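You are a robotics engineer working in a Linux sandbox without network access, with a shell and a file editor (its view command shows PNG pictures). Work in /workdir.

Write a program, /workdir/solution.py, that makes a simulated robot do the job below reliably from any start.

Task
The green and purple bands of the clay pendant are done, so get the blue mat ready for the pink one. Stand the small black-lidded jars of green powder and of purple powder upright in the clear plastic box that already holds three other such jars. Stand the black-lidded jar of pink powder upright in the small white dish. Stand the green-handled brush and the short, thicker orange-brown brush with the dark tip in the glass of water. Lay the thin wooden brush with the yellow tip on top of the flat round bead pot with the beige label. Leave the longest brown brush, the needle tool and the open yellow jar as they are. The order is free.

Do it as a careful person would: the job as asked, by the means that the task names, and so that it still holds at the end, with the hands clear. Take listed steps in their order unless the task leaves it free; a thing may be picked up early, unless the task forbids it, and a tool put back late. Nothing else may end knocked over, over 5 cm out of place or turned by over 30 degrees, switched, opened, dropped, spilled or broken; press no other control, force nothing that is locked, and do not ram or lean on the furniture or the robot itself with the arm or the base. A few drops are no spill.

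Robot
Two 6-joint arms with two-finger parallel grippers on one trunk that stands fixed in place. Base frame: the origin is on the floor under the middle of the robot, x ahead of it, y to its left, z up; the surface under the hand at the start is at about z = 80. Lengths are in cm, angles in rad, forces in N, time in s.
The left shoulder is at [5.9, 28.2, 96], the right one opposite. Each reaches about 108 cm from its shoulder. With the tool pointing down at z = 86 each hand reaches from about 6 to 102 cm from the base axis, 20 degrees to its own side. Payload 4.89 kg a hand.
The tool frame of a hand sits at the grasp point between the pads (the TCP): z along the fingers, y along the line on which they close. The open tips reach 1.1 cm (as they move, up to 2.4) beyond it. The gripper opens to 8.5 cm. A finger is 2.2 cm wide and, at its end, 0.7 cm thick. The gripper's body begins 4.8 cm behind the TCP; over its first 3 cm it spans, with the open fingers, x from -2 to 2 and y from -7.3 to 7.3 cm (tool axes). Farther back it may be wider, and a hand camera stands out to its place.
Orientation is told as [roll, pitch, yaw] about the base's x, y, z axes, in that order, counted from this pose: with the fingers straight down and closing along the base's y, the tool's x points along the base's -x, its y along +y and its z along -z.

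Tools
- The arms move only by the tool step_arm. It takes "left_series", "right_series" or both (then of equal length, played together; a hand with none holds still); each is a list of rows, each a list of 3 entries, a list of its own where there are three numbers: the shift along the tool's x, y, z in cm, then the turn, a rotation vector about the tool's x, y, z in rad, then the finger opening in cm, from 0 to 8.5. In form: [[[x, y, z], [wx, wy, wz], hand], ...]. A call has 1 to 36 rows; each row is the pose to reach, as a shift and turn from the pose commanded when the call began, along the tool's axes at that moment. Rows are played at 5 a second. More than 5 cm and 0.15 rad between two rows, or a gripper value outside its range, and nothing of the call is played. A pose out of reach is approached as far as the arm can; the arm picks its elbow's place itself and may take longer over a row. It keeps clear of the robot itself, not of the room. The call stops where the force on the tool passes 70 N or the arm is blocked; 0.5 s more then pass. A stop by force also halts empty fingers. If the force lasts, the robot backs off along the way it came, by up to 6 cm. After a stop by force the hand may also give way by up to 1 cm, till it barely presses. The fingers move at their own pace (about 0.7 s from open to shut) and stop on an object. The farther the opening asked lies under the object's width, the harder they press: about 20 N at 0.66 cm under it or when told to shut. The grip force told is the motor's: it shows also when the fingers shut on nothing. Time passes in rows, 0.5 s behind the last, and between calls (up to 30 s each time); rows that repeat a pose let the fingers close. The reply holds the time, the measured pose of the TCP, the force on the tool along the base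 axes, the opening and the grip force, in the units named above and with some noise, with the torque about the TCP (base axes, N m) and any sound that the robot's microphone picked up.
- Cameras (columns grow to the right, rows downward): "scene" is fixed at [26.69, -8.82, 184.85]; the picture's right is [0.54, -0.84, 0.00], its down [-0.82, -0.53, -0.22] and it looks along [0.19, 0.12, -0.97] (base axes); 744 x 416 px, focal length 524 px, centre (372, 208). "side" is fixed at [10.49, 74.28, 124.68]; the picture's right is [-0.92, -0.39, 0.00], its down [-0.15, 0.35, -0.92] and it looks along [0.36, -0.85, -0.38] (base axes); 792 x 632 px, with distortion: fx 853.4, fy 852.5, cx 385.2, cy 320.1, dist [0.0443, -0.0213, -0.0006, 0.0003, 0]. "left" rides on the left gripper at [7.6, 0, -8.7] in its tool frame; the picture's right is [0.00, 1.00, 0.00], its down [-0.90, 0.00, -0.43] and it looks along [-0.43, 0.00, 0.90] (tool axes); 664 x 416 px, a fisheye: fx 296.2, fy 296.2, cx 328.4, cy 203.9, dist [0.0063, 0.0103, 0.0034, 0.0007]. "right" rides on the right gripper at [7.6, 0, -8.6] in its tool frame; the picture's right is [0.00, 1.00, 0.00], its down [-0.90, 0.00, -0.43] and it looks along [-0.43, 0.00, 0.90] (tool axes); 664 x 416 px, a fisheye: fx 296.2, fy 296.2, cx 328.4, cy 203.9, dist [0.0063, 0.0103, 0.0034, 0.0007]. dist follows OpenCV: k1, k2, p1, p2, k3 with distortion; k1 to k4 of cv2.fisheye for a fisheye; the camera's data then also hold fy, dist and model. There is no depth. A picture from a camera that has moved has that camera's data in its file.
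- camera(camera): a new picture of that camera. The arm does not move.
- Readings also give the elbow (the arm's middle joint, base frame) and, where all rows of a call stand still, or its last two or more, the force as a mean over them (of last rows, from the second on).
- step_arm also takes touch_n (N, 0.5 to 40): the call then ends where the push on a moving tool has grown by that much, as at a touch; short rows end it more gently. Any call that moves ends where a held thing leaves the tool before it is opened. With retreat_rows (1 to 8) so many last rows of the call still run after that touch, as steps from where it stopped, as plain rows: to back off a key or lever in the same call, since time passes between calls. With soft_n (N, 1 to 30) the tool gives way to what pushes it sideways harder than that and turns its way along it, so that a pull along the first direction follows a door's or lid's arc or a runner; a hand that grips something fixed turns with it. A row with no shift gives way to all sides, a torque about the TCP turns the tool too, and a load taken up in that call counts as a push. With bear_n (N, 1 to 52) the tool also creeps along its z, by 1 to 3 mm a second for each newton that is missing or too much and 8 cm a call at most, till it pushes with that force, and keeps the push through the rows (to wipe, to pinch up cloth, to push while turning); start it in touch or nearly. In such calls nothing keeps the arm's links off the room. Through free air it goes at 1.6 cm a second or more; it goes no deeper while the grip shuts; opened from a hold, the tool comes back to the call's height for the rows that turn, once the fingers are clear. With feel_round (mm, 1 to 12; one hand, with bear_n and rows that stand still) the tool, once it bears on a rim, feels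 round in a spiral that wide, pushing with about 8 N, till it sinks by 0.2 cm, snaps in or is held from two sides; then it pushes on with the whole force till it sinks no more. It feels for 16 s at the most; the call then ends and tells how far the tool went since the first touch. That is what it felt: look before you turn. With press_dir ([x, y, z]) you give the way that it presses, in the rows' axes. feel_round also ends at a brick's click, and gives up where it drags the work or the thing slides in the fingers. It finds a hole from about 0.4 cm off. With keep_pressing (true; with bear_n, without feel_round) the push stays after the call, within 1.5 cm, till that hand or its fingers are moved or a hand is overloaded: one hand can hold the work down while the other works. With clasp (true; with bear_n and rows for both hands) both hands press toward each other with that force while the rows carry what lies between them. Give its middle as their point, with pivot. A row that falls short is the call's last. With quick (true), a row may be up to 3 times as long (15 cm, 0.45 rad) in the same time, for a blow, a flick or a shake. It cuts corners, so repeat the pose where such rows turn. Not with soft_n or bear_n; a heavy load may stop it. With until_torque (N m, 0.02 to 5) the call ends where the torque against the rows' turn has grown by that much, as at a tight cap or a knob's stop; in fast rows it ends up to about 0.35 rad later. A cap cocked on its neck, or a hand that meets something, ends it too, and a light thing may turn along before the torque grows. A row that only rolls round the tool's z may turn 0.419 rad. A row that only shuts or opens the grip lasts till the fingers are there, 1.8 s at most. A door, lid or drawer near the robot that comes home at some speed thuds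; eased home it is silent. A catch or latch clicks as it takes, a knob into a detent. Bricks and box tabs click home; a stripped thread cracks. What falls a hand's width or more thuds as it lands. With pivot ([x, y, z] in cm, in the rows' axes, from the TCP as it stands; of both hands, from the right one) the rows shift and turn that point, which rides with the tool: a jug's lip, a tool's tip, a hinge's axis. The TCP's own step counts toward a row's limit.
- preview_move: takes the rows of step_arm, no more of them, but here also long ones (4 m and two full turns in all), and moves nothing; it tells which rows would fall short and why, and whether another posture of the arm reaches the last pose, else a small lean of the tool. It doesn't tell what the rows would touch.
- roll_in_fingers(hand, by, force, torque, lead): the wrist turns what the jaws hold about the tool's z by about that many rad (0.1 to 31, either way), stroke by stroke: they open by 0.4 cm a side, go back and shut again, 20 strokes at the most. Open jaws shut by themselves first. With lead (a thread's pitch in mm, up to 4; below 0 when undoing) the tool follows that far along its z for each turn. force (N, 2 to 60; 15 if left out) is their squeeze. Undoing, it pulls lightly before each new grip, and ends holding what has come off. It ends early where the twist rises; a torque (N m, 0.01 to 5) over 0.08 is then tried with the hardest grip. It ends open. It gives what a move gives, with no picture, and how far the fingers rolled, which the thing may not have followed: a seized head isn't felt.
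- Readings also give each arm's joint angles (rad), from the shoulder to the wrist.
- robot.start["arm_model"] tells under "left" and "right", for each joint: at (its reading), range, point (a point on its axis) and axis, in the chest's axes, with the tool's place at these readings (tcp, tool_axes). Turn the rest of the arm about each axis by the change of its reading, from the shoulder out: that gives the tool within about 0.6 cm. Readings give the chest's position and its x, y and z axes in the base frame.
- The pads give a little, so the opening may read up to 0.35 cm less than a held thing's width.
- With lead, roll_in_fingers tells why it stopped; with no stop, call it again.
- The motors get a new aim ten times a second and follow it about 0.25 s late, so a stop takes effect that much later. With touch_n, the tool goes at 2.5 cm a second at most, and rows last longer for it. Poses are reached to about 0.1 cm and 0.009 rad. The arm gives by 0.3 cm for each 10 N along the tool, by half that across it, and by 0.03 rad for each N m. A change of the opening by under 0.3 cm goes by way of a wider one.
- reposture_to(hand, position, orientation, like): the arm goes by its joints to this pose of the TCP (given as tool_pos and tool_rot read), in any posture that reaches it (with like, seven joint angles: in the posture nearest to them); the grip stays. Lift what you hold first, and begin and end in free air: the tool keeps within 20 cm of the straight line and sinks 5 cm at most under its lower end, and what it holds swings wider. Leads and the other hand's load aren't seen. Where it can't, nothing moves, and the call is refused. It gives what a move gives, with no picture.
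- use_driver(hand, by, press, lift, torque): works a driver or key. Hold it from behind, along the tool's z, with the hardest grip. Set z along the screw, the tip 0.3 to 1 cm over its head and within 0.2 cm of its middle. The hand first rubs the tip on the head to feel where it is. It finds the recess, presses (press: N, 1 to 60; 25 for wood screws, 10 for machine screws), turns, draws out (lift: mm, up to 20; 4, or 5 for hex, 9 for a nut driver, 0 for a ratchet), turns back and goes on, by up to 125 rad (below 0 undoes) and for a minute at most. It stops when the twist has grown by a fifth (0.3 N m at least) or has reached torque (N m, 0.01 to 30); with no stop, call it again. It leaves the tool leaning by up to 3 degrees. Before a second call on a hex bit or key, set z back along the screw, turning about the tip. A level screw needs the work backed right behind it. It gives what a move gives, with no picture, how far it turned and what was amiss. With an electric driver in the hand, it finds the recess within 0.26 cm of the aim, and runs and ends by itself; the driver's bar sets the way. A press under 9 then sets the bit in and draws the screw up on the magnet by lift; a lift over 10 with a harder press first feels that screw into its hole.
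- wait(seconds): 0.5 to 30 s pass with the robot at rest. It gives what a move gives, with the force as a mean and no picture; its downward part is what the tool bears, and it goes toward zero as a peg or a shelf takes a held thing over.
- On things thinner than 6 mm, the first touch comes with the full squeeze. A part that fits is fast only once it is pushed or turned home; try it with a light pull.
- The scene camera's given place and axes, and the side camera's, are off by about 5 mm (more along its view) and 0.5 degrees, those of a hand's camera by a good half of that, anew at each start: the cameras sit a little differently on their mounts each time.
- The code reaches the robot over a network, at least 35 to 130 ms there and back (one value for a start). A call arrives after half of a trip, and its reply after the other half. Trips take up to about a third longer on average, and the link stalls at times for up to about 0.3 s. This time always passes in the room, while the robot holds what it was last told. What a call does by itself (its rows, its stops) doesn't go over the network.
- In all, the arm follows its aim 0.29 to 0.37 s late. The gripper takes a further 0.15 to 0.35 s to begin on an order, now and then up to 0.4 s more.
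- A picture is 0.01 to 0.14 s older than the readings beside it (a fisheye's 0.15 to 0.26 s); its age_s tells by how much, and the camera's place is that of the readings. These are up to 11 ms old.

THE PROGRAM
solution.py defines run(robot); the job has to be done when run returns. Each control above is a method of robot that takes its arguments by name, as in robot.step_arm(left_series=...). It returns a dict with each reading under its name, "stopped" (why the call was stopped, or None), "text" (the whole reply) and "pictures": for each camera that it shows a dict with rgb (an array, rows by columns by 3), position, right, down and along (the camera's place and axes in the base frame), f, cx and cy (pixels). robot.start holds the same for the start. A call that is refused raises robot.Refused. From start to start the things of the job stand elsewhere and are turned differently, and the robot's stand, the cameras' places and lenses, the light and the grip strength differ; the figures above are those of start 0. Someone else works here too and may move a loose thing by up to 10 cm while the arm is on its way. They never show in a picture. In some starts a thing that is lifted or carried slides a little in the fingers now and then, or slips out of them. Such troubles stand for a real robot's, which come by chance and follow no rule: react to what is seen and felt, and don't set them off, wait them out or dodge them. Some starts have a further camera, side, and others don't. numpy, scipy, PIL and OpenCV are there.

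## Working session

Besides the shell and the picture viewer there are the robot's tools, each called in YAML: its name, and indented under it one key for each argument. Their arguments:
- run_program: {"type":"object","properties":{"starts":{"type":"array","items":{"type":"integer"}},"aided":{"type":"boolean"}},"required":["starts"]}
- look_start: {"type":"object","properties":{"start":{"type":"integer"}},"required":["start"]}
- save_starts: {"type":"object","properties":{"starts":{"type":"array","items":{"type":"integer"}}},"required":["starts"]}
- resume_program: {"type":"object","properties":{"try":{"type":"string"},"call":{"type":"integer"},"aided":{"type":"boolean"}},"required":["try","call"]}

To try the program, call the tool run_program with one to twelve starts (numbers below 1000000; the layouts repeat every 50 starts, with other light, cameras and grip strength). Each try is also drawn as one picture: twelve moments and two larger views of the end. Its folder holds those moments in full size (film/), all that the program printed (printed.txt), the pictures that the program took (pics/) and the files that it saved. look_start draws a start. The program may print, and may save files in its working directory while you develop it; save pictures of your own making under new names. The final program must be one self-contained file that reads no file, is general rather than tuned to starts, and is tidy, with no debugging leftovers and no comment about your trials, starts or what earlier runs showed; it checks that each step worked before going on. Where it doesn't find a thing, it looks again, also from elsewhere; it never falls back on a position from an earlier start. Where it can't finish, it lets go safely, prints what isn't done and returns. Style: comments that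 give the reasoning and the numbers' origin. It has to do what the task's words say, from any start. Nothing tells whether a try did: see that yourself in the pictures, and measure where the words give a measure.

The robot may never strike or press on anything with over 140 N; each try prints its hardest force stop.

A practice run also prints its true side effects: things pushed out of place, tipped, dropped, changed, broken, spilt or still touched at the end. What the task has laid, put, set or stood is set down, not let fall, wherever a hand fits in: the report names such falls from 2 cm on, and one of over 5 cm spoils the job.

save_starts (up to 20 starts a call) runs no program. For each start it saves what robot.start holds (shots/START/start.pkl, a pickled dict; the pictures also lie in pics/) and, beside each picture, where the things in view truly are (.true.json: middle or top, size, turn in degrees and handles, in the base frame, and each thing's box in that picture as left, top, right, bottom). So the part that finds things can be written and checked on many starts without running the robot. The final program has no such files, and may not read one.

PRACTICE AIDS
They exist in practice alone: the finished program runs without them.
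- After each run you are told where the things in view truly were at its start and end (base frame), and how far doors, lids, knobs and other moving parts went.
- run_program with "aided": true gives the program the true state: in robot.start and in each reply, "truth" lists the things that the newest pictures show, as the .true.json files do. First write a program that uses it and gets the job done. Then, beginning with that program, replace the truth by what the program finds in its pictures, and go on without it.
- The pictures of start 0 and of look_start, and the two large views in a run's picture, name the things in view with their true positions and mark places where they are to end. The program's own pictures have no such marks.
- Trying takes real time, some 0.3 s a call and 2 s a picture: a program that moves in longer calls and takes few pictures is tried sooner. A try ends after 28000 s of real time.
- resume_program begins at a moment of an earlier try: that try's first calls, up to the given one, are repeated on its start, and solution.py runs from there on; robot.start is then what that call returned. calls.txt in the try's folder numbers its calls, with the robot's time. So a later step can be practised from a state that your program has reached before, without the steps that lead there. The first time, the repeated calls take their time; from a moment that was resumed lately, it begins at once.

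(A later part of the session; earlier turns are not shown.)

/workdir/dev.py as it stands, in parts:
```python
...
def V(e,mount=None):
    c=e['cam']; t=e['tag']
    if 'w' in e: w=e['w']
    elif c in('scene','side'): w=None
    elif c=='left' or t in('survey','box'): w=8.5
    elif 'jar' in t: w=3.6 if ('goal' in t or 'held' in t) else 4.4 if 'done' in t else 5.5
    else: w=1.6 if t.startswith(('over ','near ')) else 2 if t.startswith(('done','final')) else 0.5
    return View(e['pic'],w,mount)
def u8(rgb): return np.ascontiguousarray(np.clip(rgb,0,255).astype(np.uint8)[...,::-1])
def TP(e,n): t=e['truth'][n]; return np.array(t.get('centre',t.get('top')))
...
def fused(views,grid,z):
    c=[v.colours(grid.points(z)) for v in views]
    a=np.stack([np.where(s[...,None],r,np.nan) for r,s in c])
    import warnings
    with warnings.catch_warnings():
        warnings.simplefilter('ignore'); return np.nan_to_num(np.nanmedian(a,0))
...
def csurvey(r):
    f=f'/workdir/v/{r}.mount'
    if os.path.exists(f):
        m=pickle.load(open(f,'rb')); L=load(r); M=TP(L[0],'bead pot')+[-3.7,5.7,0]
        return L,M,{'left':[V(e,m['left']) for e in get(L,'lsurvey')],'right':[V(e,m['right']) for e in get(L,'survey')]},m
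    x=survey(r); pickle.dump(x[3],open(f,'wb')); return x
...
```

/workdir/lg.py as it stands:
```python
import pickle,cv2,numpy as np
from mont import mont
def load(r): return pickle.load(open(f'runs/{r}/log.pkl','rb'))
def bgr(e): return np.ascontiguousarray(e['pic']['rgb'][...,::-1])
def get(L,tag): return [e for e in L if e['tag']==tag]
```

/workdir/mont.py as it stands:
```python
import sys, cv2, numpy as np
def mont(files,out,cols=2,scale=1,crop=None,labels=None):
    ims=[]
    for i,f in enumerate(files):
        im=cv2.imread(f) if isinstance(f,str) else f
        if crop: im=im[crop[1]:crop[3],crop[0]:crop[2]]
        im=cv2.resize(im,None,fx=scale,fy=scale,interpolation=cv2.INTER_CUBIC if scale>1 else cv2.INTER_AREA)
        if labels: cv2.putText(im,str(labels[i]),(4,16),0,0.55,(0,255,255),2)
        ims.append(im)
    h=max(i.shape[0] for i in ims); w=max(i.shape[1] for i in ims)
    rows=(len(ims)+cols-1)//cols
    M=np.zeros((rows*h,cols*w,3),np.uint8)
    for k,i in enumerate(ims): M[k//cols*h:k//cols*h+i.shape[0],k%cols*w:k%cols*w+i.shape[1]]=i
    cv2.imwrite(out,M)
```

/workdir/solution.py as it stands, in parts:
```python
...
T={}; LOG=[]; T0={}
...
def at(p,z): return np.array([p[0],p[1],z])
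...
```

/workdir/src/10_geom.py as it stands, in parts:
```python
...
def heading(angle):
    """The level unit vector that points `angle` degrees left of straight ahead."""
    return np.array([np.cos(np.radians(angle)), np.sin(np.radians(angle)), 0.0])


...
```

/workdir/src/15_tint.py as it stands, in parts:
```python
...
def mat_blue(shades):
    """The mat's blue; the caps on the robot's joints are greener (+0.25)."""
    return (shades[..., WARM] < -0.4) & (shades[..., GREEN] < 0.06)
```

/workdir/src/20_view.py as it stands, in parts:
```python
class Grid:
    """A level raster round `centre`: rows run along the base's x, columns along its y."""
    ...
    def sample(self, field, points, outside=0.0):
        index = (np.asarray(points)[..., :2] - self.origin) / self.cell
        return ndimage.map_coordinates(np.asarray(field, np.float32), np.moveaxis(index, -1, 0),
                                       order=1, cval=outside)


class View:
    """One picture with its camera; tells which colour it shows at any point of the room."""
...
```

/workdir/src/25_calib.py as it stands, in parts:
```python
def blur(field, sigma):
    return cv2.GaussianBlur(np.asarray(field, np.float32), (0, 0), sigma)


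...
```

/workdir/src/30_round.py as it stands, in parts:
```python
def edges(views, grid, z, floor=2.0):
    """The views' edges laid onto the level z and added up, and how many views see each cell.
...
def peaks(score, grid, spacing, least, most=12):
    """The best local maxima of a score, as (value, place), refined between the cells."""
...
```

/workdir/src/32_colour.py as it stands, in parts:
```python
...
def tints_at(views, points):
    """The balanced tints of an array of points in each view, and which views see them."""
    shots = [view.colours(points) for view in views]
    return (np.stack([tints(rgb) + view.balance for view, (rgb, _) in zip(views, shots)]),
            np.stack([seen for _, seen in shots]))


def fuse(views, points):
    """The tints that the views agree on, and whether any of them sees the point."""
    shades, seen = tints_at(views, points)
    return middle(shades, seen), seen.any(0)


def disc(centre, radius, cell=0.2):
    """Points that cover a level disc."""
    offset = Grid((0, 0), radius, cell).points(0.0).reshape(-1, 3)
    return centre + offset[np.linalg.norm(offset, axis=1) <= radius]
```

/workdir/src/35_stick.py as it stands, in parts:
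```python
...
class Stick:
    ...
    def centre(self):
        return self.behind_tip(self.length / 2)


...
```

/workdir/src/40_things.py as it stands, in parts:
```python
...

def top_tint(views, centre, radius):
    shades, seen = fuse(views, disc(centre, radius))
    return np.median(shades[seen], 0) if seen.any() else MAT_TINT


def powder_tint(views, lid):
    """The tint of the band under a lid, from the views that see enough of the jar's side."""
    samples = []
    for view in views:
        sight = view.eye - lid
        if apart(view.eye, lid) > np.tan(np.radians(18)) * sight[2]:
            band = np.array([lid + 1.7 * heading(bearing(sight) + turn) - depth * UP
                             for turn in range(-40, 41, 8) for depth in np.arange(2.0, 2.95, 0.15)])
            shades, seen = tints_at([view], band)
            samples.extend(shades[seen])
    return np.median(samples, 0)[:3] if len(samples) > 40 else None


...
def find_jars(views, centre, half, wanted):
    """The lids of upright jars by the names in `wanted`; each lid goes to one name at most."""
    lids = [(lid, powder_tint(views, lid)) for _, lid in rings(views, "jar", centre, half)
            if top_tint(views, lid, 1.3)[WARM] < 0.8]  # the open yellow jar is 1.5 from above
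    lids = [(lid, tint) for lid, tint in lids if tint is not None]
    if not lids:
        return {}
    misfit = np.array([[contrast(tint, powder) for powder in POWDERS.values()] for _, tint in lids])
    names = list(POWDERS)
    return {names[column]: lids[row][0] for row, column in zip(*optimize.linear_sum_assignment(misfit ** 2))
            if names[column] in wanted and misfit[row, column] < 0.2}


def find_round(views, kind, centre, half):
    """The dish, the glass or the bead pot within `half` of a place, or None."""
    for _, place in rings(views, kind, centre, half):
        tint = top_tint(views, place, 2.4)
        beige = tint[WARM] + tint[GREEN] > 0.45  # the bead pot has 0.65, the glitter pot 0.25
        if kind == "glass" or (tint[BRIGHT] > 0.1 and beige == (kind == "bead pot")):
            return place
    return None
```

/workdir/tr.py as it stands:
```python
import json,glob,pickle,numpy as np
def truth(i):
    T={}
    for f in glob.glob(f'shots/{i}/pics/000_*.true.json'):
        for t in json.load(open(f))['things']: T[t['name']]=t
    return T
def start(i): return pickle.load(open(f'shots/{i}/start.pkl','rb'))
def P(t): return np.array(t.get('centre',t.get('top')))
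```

```bash
cd /workdir && python - <<'E'
p='/workdir/src/40_things.py'; s=open(p).read()
a=s.index('def top_tint'); b=s.index('def powder_tint')
s=s[:a]+'''def top_tints(views, centre, radius):
    """The tint of a level disc in each view that shows it."""
    shades, seen = tints_at(views, disc(centre, radius))
    return np.array([np.median(s[m], 0) for s, m in zip(shades, seen) if m.any()] or [MAT_TINT])


def black_lid(views, lid):
    """A lid can mirror the lamp, so its darkest view counts. The open yellow jar is warm (1.5)."""
    tops = top_tints(views, lid, 1.3)
    return tops[:, BRIGHT].min() < -0.25 and np.median(tops[:, WARM]) < 0.8


'''+s[b:]
s=s.replace('''            if top_tint(views, lid, 1.3)[WARM] < 0.8]  # the open yellow jar is 1.5 from above
''','''            if black_lid(views, lid)]
''')
a=s.index('        tint = top_tint(views, place, 2.4)')
s=s[:a]+'''        tint = np.median(top_tints(views, place, 2.4), 0)
        # The beige label comes to 0.67; the glitter pot and the dish to under 0.3.
        if kind != "bead pot" or tint[WARM] + tint[GREEN] > 0.45:
            return place
    return None
'''
open(p,'w').write(s)
E
cat > src/45_box.py <<'E'
BOX_RIM, BOX_HALF = BENCH + 3.3, np.array([8.08, 6.08])  # measured in the pictures
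BOX_FLOOR_HALF = BOX_HALF - 0.45  # the walls are thin and lean out a little


def jar_clusters(views, mat_centre):
    """Where the box may be: it hardly shows from afar, but its black jars do, on bright steel."""
    grid = Grid(mat_centre, 60, 0.4)
    shades, seen = fuse(views, grid.points(BENCH + 2))
    dark = (shades[..., BRIGHT] < -0.15) & (np.abs(shades[..., ROSY]) < 0.3)
    barred = blur(dark | mat_blue(shades) | ~seen, 1.5 / grid.cell)
    around = np.max([grid.sample(barred, grid.xy + 8 * heading(angle)[:2], 1.0)
                     for angle in range(0, 360, 20)], 0)
    score = blur(dark & seen & ~mat_blue(shades), 2.5 / grid.cell) - 0.5 * around
    return [at(place, BOX_RIM) for _, place in peaks(score, grid, 6.0, 0.02, most=4)]


class Box:
    """The clear box: its middle, the heading of its long side, and what stands or lies in it."""

    def __init__(self, centre, angle):
        self.centre, self.angle = centre, angle
        self.axes = np.array([heading(angle)[:2], heading(angle + 90)[:2]])
        self.grid = Grid(centre, 11, 0.1)
        self.room = None

    def inside(self, points):
        """How far points are from the nearest wall; below 0 outside."""
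        return (BOX_FLOOR_HALF - np.abs((points[..., :2] - self.centre[:2]) @ self.axes.T)).min(-1)

    def rim(self):
        """Points along the four sides of the rim, and each side's normal as an edge."""
        run = np.linspace(-0.85, 0.85, 50)[:, None]
        sides = [self.centre[:2] + sign * BOX_HALF[i] * self.axes[i] + run * BOX_HALF[1 - i] * self.axes[1 - i]
                 for i in (0, 1) for sign in (1, -1)]
        return np.array(sides), np.exp(2j * np.radians(self.angle)) * np.array([1, 1, -1, -1])

    def map_room(self, views):
        """Maps how far each place is from the walls and from the things in the box.

        A point is empty if any view shows bare steel (or its glare) through it; what is left
        when the views have carved out all such points are the jars.
        """
        inside = self.inside(self.grid.xy)
        solid = np.zeros(self.grid.shape, bool)
        for z in BENCH + np.array([1.0, 1.9, 2.8]):
            empty = np.zeros(self.grid.shape, bool)
            for shades, seen in zip(*tints_at(views, self.grid.points(z))):
                floor = shades[seen & (inside > 0)]
                if len(floor) > 3000:
                    ranks = np.percentile(floor[:, BRIGHT], (30, 55))
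                    steel = np.median(floor[(floor[:, BRIGHT] >= ranks[0]) & (floor[:, BRIGHT] <= ranks[1])], 0)
                    change = blur(shades, 1.5) - steel
                    empty |= seen & (change[..., ROSY] < 0.15) & (change[..., BRIGHT] > -0.25)
            solid |= ~empty
        solid = ndimage.binary_opening(solid & (inside > 0), iterations=3)
        self.room = np.minimum(ndimage.distance_transform_edt(~solid) * self.grid.cell, inside)
        return solid.sum() * self.grid.cell ** 2


def find_box(views, near):
    """The rim's rectangle round a cluster of jars, or None."""
    grid = Grid(near, 19, 0.1)
    field, count = edges(views, grid, BOX_RIM)
    field /= np.maximum(count, 2)

    def search(middles, angles, smooth):
        parts = [blur(part, smooth) for part in (field.real, field.imag)]
        best = (-1.0, None)
        for angle in angles:
            sides, normals = Box(np.zeros(3), angle).rim()
            points = middles[:, None, None] + sides[:, ::2]
            real, imag = (grid.sample(part, points).mean(-1) for part in parts)
            seen = ((real + 1j * imag) * normals.conj()).real
            score = (seen.mean(1) + seen.min(1)) / 2  # all four sides have to show
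            if score.max() > best[0]:
                best = float(score.max()), (middles[score.argmax()], angle)
        return best

    _, (centre, angle) = search(Grid(near, 6.5, 0.3).xy.reshape(-1, 2), np.arange(0, 180, 3), 2.0)
    score, (centre, angle) = search(Grid(centre, 0.5, 0.05).xy.reshape(-1, 2), angle + np.arange(-3, 3.1, 0.5), 0.5)
    box = Box(at(centre, BOX_RIM), angle)
    box.score = score
    box.filled = box.map_room(views)
    return box
E
rm -f v/a.png; cat > /tmp/t.py <<'E'
import sys; sys.path.insert(0,'/workdir')
from dev import *
ims=[]
for r in ['005_start0','005_start1','005_start3','005_start7']:
    L,M,vs,m=csurvey(r)
    B=get(L,'box'); c=TP(B[0],'clear pigment box')
    sc=V(get(L,'scene')[0])
    t=time.time()
    for vv in ([sc],[sc]+vs['right'],vs['right']): print([ (p-c)[:2] for p in jar_clusters(vv,M)])
    near=jar_clusters([sc]+vs['right'],M)[0]
    views=[V(e,m['right']) for e in B]
    t=time.time(); b=find_box(views,near); print(b.centre-c,b.angle,b.score,b.filled,time.time()-t)
    im=u8(fused(views,b.grid,82.0)); im[b.room<=0]=im[b.room<=0]//2+np.array([0,0,100],np.uint8)
    ims.append(im[::-1,::-1].copy())
mont(ims,'v/a.png',4,1.8)
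E
python /tmp/t.py
```

```text
[array([-75. ,  49.9]), array([-75. ,  50.1]), array([-75. ,  50.5]), array([-75. ,  50.9])]
[array([-75. ,  49.9]), array([-75. ,  50.1]), array([-75. ,  50.5]), array([-75. ,  50.9])]
[array([-51.2 ,  31.74]), array([-51. ,  31.9]), array([-50.8,  32.1]), array([-50.8,  32.5])]
[-82.1  42.8   3.3] -3.0 0.0 171.51000000000002 4.592493295669556
[array([-75. ,  10.4]), array([-75. ,  10.6]), array([-75.,  11.]), array([-75. ,  11.4])]
[array([-3.23,  0.86]), array([-75. ,  10.4]), array([-75. ,  10.6]), array([-75.,  11.])]
[array([-48.8,  34. ]), array([-48.8,  34.2]), array([-48.8,  34.6]), array([-48.8,  35. ])]
[0.02 0.11 3.3 ] 64.5 0.383040109613052 39.580000000000005 5.192489385604858
[array([-75. ,   7.9]), array([-75. ,   8.1]), array([-75. ,   8.5]), array([-75. ,   8.9])]
[array([-3.66,  0.04]), array([-75. ,   7.9]), array([-75. ,   8.1]), array([-75. ,   8.5])]
[array([-48.8,  34.1]), array([-48.6,  34.3]), array([-48.4,  34.5]), array([-48.4,  34.7])]
[ 0.14 -0.01  3.3 ] 65.0 0.3690142097146109 41.13000000000001 5.346180438995361
[array([-75. ,  14.3]), array([-75. ,  14.5]), array([-75. ,  14.9]), array([-75. ,  15.3])]
[array([-4.34,  0.27]), array([-75. ,  14.3]), array([-75. ,  14.5]), array([-75. ,  14.9])]
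[array([-48.8,  33.7]), array([-48.6,  33.9]), array([-48.4,  34.1]), array([-48.4,  34.3])]
[0.01 0.02 3.3 ] 64.5 0.39553509933228925 39.540000000000006 4.606502056121826
```

View /workdir/v/a.png

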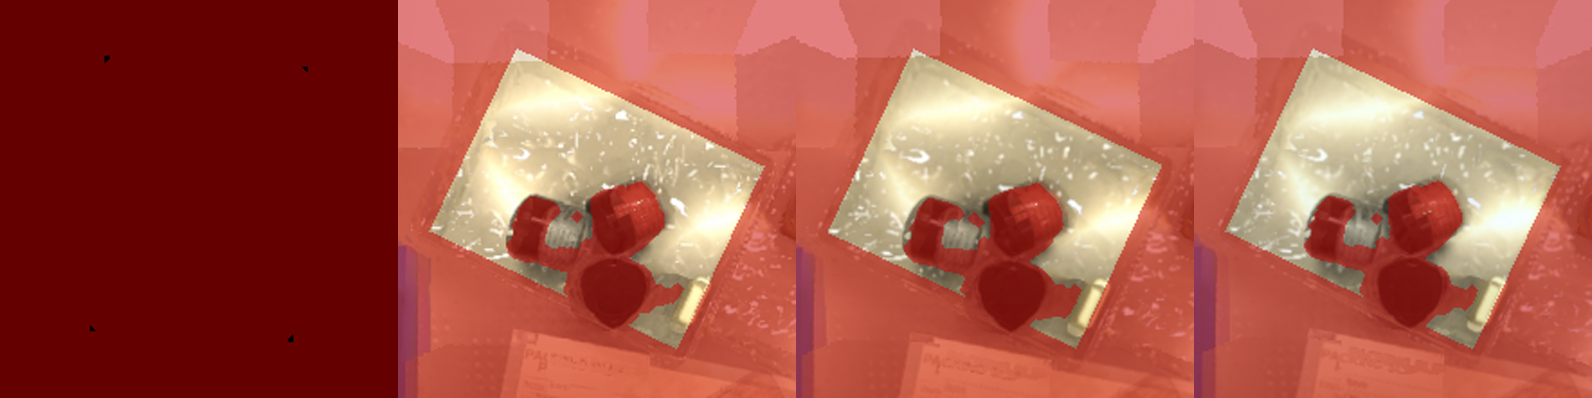

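```bash
cd /workdir && python - <<'E'
p='/workdir/src/45_box.py'; s=open(p).read()
a=s.index('def jar_clusters'); b=s.index('class Box')
s=s[:a]+'''def jar_clusters(views, mat_centre):
    """Where the box may be: it hardly shows from afar, but its black jars do, on bright steel."""
    grid = Grid(mat_centre, 60, 0.4)
    shades, seen = fuse(views, grid.points(BENCH + 2))
    light = np.clip(shades[..., BRIGHT], -0.8, 0.5)
    grey = seen & ~mat_blue(shades) & (np.abs(shades[..., ROSY]) < 0.3)
    steel = blur(np.where(grey, light, -0.8), 1.0 / grid.cell)
    around = np.percentile([grid.sample(steel, grid.xy + 8 * heading(angle)[:2], -0.8)
                            for angle in range(0, 360, 20)], 15, axis=0)
    score = around - blur(np.where(grey, light, 0.5), 2.0 / grid.cell)
    return [(v, at(place, BOX_RIM)) for v, place in peaks(score, grid, 6.0, 0.1, most=4)]


'''+s[b:]
open(p,'w').write(s)
E
cat > /tmp/t.py <<'E'
import sys; sys.path.insert(0,'/workdir')
from dev import *
from tr import *
for r in ['005_start0','005_start1','005_start3','005_start7']:
    L,M,vs,m=csurvey(r)
    B=get(L,'box'); c=TP(B[0],'clear pigment box')
    sc=V(get(L,'scene')[0])
    for vv in ([sc],[sc]+vs['right'],vs['right']): print([ np.r_[v,(p-c)[:2]] for v,p in jar_clusters(vv,M)])
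    print()
for i in range(30):
    s=start(i); T=truth(i); M=P(T['bead pot'])+[-3.7,5.7,0]; c=P(T['clear pigment box'])
    print(i,[ np.r_[v,(p-c)[:2]] for v,p in jar_clusters([View(s['pictures']['scene'])],M)][:2],'|',[ np.r_[v,(p-c)[:2]] for v,p in jar_clusters([View(s['pictures']['right'],8.5)],M)][:2])
E
python /tmp/t.py | sed 's/array//g'
```

```text
[([ 0.38, -1.89, -0.1 ]), ([  0.24, -12.54, -18.25]), ([  0.18,  -0.71, -13.2 ]), ([  0.13, -15.42,  -7.2 ])]
[([ 0.66, -4.45,  0.28]), ([  0.3 , -12.08, -17.36]), ([ 0.12, -0.97, 65.32]), ([  0.12,   0.02, -13.23])]
[([ 0.58, -4.42, -0.19]), ([  0.1 , -10.96, -15.87])]

[([ 0.58, -3.45,  0.31])]
[([ 0.7 , -3.44,  0.51]), ([  0.11,  -0.58, -12.97]), ([  0.11, -11.37, -17.72])]
[([ 0.34, -4.11,  1.51])]

[([ 0.61, -3.21, -1.36]), ([  0.16,   0.69, -14.48])]
[([ 0.65, -3.11, -0.91]), ([  0.13,   0.27, -14.56]), ([  0.1 , -10.33, -18.98])]
[([ 0.46, -3.78,  0.52])]

[([ 0.56, -6.26, -1.05]), ([  0.12,  -2.45, -13.6 ])]
[([ 0.62, -4.86, -0.36]), ([ 0.14,  4.95, 64.57]), ([ 0.13,  0.8 , 82.53]), ([  0.11, -11.34, -18.69])]
[([ 0.45, -4.39,  0.56])]

0 [([ 0.39, 11.01,  6.88]), ([  0.34,  -1.01, -11.54])] | [([ 0.45, -3.52, -0.45]), ([  0.11,  -3.35, -13.61])]
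1 [([ 0.59, -3.34,  0.29]), ([  0.26, -30.97,  -8.27])] | [([  0.23, -13.53, -18.74]), ([ 0.15, -1.34,  2.69])]
2 [([ 0.63, -6.4 ,  0.37]), ([ 0.34, -5.75, -9.77])] | [([ 0.29, -2.31,  1.3 ]), ([  0.2 , -12.52, -18.79])]
3 [([ 0.61, -3.06, -1.1 ]), ([  0.16, -22.43, -10.12])] | [([ 0.22, -4.94,  0.95]), ([  0.19, -12.3 , -18.34])]
4 [([ 0.58, 10.38, -0.18]), ([  0.48,  13.44, -11.37])] | [([ 0.32, -3.4 , -0.41])]
5 [([ 0.57, -6.32,  0.07]), ([ 0.22, -8.29, 76.23])] | [([ 0.28, -2.7 ,  0.18]), ([  0.19, -12.8 , -18.89])]
6 [([ 0.57, -4.67, -1.3 ]), ([  0.26, -19.91,   0.84])] | [([ 0.31, -1.92,  0.88]), ([  0.21, -11.53, -17.88])]
7 [([ 0.56, -5.8 , -1.2 ]), ([  0.21, -47.09, -14.51])] | [([ 0.32, -3.51, -0.07]), ([  0.16, -11.4 , -18.28])]
8 [([ 0.51, -5.21, -1.47]), ([  0.25, -17.92,   3.18])] | [([ 0.32, -5.04, -0.63]), ([  0.17, -12.89, -19.05])]
9 [([ 0.36, -6.24, -1.51]), ([  0.13, -21.91,  -8.55])] | [([ 0.28, -2.19,  1.24]), ([  0.2 , -12.32, -18.7 ])]
10 [([ 0.43, -3.39,  0.77]), ([  0.31, -26.25,  -4.88])] | [([ 0.41, -3.9 ,  0.02]), ([  0.13, -11.62, -18.03])]
11 [([ 0.51, -3.37,  1.07]), ([  0.43, -16.64, -11.44])] | [([ 0.26, -3.14,  0.03]), ([  0.15, -11.23, -17.6 ])]
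12 [([ 0.59, -4.35, -0.64]), ([  0.29, -38.45, -12.72])] | [([  0.21, -13.34, -18.62])]
13 [([ 0.54, -3.66, -1.87]), ([  0.31, -30.95,  -7.15])] | [([ 0.32, -2.58,  1.05]), ([  0.19, -13.86, -18.82])]
14 [([ 0.57, -4.63, -1.61]), ([  0.31, -22.6 ,   0.96])] | [([ 0.3 , -2.01,  0.28]), ([  0.2 , -12.5 , -18.31])]
15 [([ 0.57, -4.35, -0.69]), ([  0.16, -25.  ,  -5.83])] | [([ 0.25, -3.57,  2.3 ]), ([  0.18, -12.39, -17.52])]
16 [([ 0.62, -3.73, -1.  ]), ([  0.31, -13.81,  -7.15])] | [([ 0.3 , -2.66,  0.83]), ([  0.2 , -12.8 , -18.34])]
17 [([ 0.52, -4.52, -0.21]), ([  0.14, -29.32,  -3.49])] | [([ 0.31, -2.25, -0.19]), ([  0.12, -12.06, -18.01])]
18 [([ 0.6 , -4.31, -1.06]), ([  0.23, -27.81,  74.55])] | [([  0.21, -12.31, -18.27]), ([ 0.12, -2.59,  3.2 ])]
19 [([ 0.53, -4.59, -2.14]), ([  0.24, -25.17,   0.35])] | [([  0.18, -13.08, -18.73])]
20 [([  0.43, -23.16,  -7.12]), ([ 0.34, -3.11, -0.68])] | [([ 0.34, -2.43,  0.24]), ([  0.13, -11.98, -18.2 ])]
21 [([ 0.57, -2.82, -0.45]), ([  0.15,   0.02, -14.11])] | [([ 0.32, -3.08,  1.78]), ([  0.18, -11.9 , -17.45])]
22 [([ 0.51, -3.69, -0.14]), ([  0.13, -20.45,   1.97])] | [([  0.24, -11.88, -18.65]), ([ 0.2 , -3.75,  2.16])]
23 [([ 0.48, -2.89,  1.62]), ([  0.13, -32.26,  40.02])] | [([ 0.41, -2.88,  0.17]), ([  0.12, -11.36, -18.07])]
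24 [([ 0.58, -2.78, -1.54]), ([  0.37, -20.2 ,  -1.06])] | [([ 0.3 , -2.09, -0.46]), ([  0.15, -12.11, -18.24])]
25 [([ 0.55, -4.31, -0.31]), ([  0.31, -23.72,   1.26])] | [([ 0.44, -3.87, -0.57]), ([  0.14,  -0.87, -13.03])]
26 [([  0.52, -18.77,  -6.81]), ([ 0.51, -4.69,  0.89])] | [([ 0.29, -2.91, -0.16]), ([  0.15, -12.19, -18.37])]
27 [([ 0.56, -4.85, -0.73]), ([  0.29, -38.62,  -5.75])] | [([  0.19, -12.56, -18.64])]
28 [([ 0.57, -4.91,  0.65]), ([  0.21, -25.38,   0.3 ])] | [([ 0.3 , -2.53,  1.76]), ([  0.22, -13.05, -18.75])]
29 [([0.45, 8.85, 0.23]), ([  0.2 , -13.19, -18.93])] | [([ 0.32, -2.32,  0.15]), ([  0.15, -12.4 , -18.08])]
```

```bash
cd /workdir && cat runs/005_*/printed.txt runs/004*/printed.txt | grep -v "None$" | grep -o "\] [a-zA-Z].*$" | sed 's/[0-9.]\+/N/g' | sort | uniq -c | sort -rn | head; grep -h -A1 "left the tool" runs/*/printed.txt | cut -c1-400 | head; grep -h -A1 -m2 "touch" runs/005_start0/printed.txt | cut -c1-500; ls runs/005_start0; head -5 runs/005_start0/calls.txt | cut -c1-200
```

```text
      1 ] err [N N N] [N N N] w N N F [N, -N, N] stopped in row N (right hand): the force on the tool changed by as much as was asked; the commanded pose now lies on the row's line, as far along as the tool got
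      1 ] err [N N N] [-N  N  N] w N N F [-N, N, N] stopped in row N (right hand): the force on the tool changed by as much as was asked; the commanded pose now lies on the row's line, as far along as the tool got
      1 ] err [N N N] [ N  N -N] w N N F [-N, N, N] stopped in row N (right hand): the force on the tool changed by as much as was asked; the commanded pose now lies on the row's line, as far along as the tool got
      1 ] err [N N N] [ N    -N  N] w N N F [N, N, N] stopped in row N (right hand): the force on the tool changed by as much as was asked; the commanded pose now lies on the row's line, as far along as the tool got
      1 ] err [N N N] [ N     N -N] w N N F [N, -N, N] stopped in row N (right hand): the force on the tool changed by as much as was asked; the commanded pose now lies on the row's line, as far along as the tool got
      1 ] err [N  N N] [-N -N     N] w N N F [-N, N, N] stopped in row N (right hand): the force on the tool changed by as much as was asked; the commanded pose now lies on the row's line, as far along as the tool got
      1 ] err [N   N N] [-N -N  N   ] w N N F [N, -N, N] stopped in row N (right hand): the force on the tool changed by as much as was asked; the commanded pose now lies on the row's line, as far along as the tool got
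      1 ] err [-N -N -N] [N N N] w N N F [N, -N, -N] stopped in row N (right hand): the held thing left the tool; the commanded pose is now the measured one
      1 ] err [-N -N  N] [N N N] w N N F [N, N, N] stopped in row N (right hand): the force on the tool changed by as much as was asked; the commanded pose now lies on the row's line, as far along as the tool got
      1 ] err [-N -N  N] [N N N] w N N F [-N, N, N] stopped in row N (right hand): the force on the tool changed by as much as was asked; the commanded pose now lies on the row's line, as far along as the tool got
right t 77.7 cmd [46.2   9.83 96.  ] err [-0.16 -0.11 -0.24] [0. 0. 0.] w 0.02 15.6 F [0.2, -0.8, -0.9] stopped in row 6 (right hand): the held thing left the tool; the commanded pose is now the measured one
t: 77.7
--
right t 141.9 cmd [ 38.7    2.05 100.  ] err [ 1.000e-02  2.000e-02 -1.399e+01] [ 0.002 -0.002  0.   ] w 0.02 35.7 F [-0.1, -0.7, -0.5] stopped in row 2 (right hand): the held thing left the tool; the commanded pose is now the measured one
['t: 141.9', 'stopped in row 2 (right hand): the held thing left the tool; the commanded pose is now the measured one']
right t 145.3 cmd [ 39.7   -9.44 102.14] err [-0.08 -0.03  0.01] [-0.001 -0.    -0.003] w 0.02 35.4 F [0.2, -0.7, 0.2] None
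calls.txt
film
film.png
log.pkl
pics
printed.txt
solution.py
1 3.0 s step_arm
2 5.7 s step_arm
3 5.8 s camera
4 9.9 s step_arm
5 10.0 s camera
```

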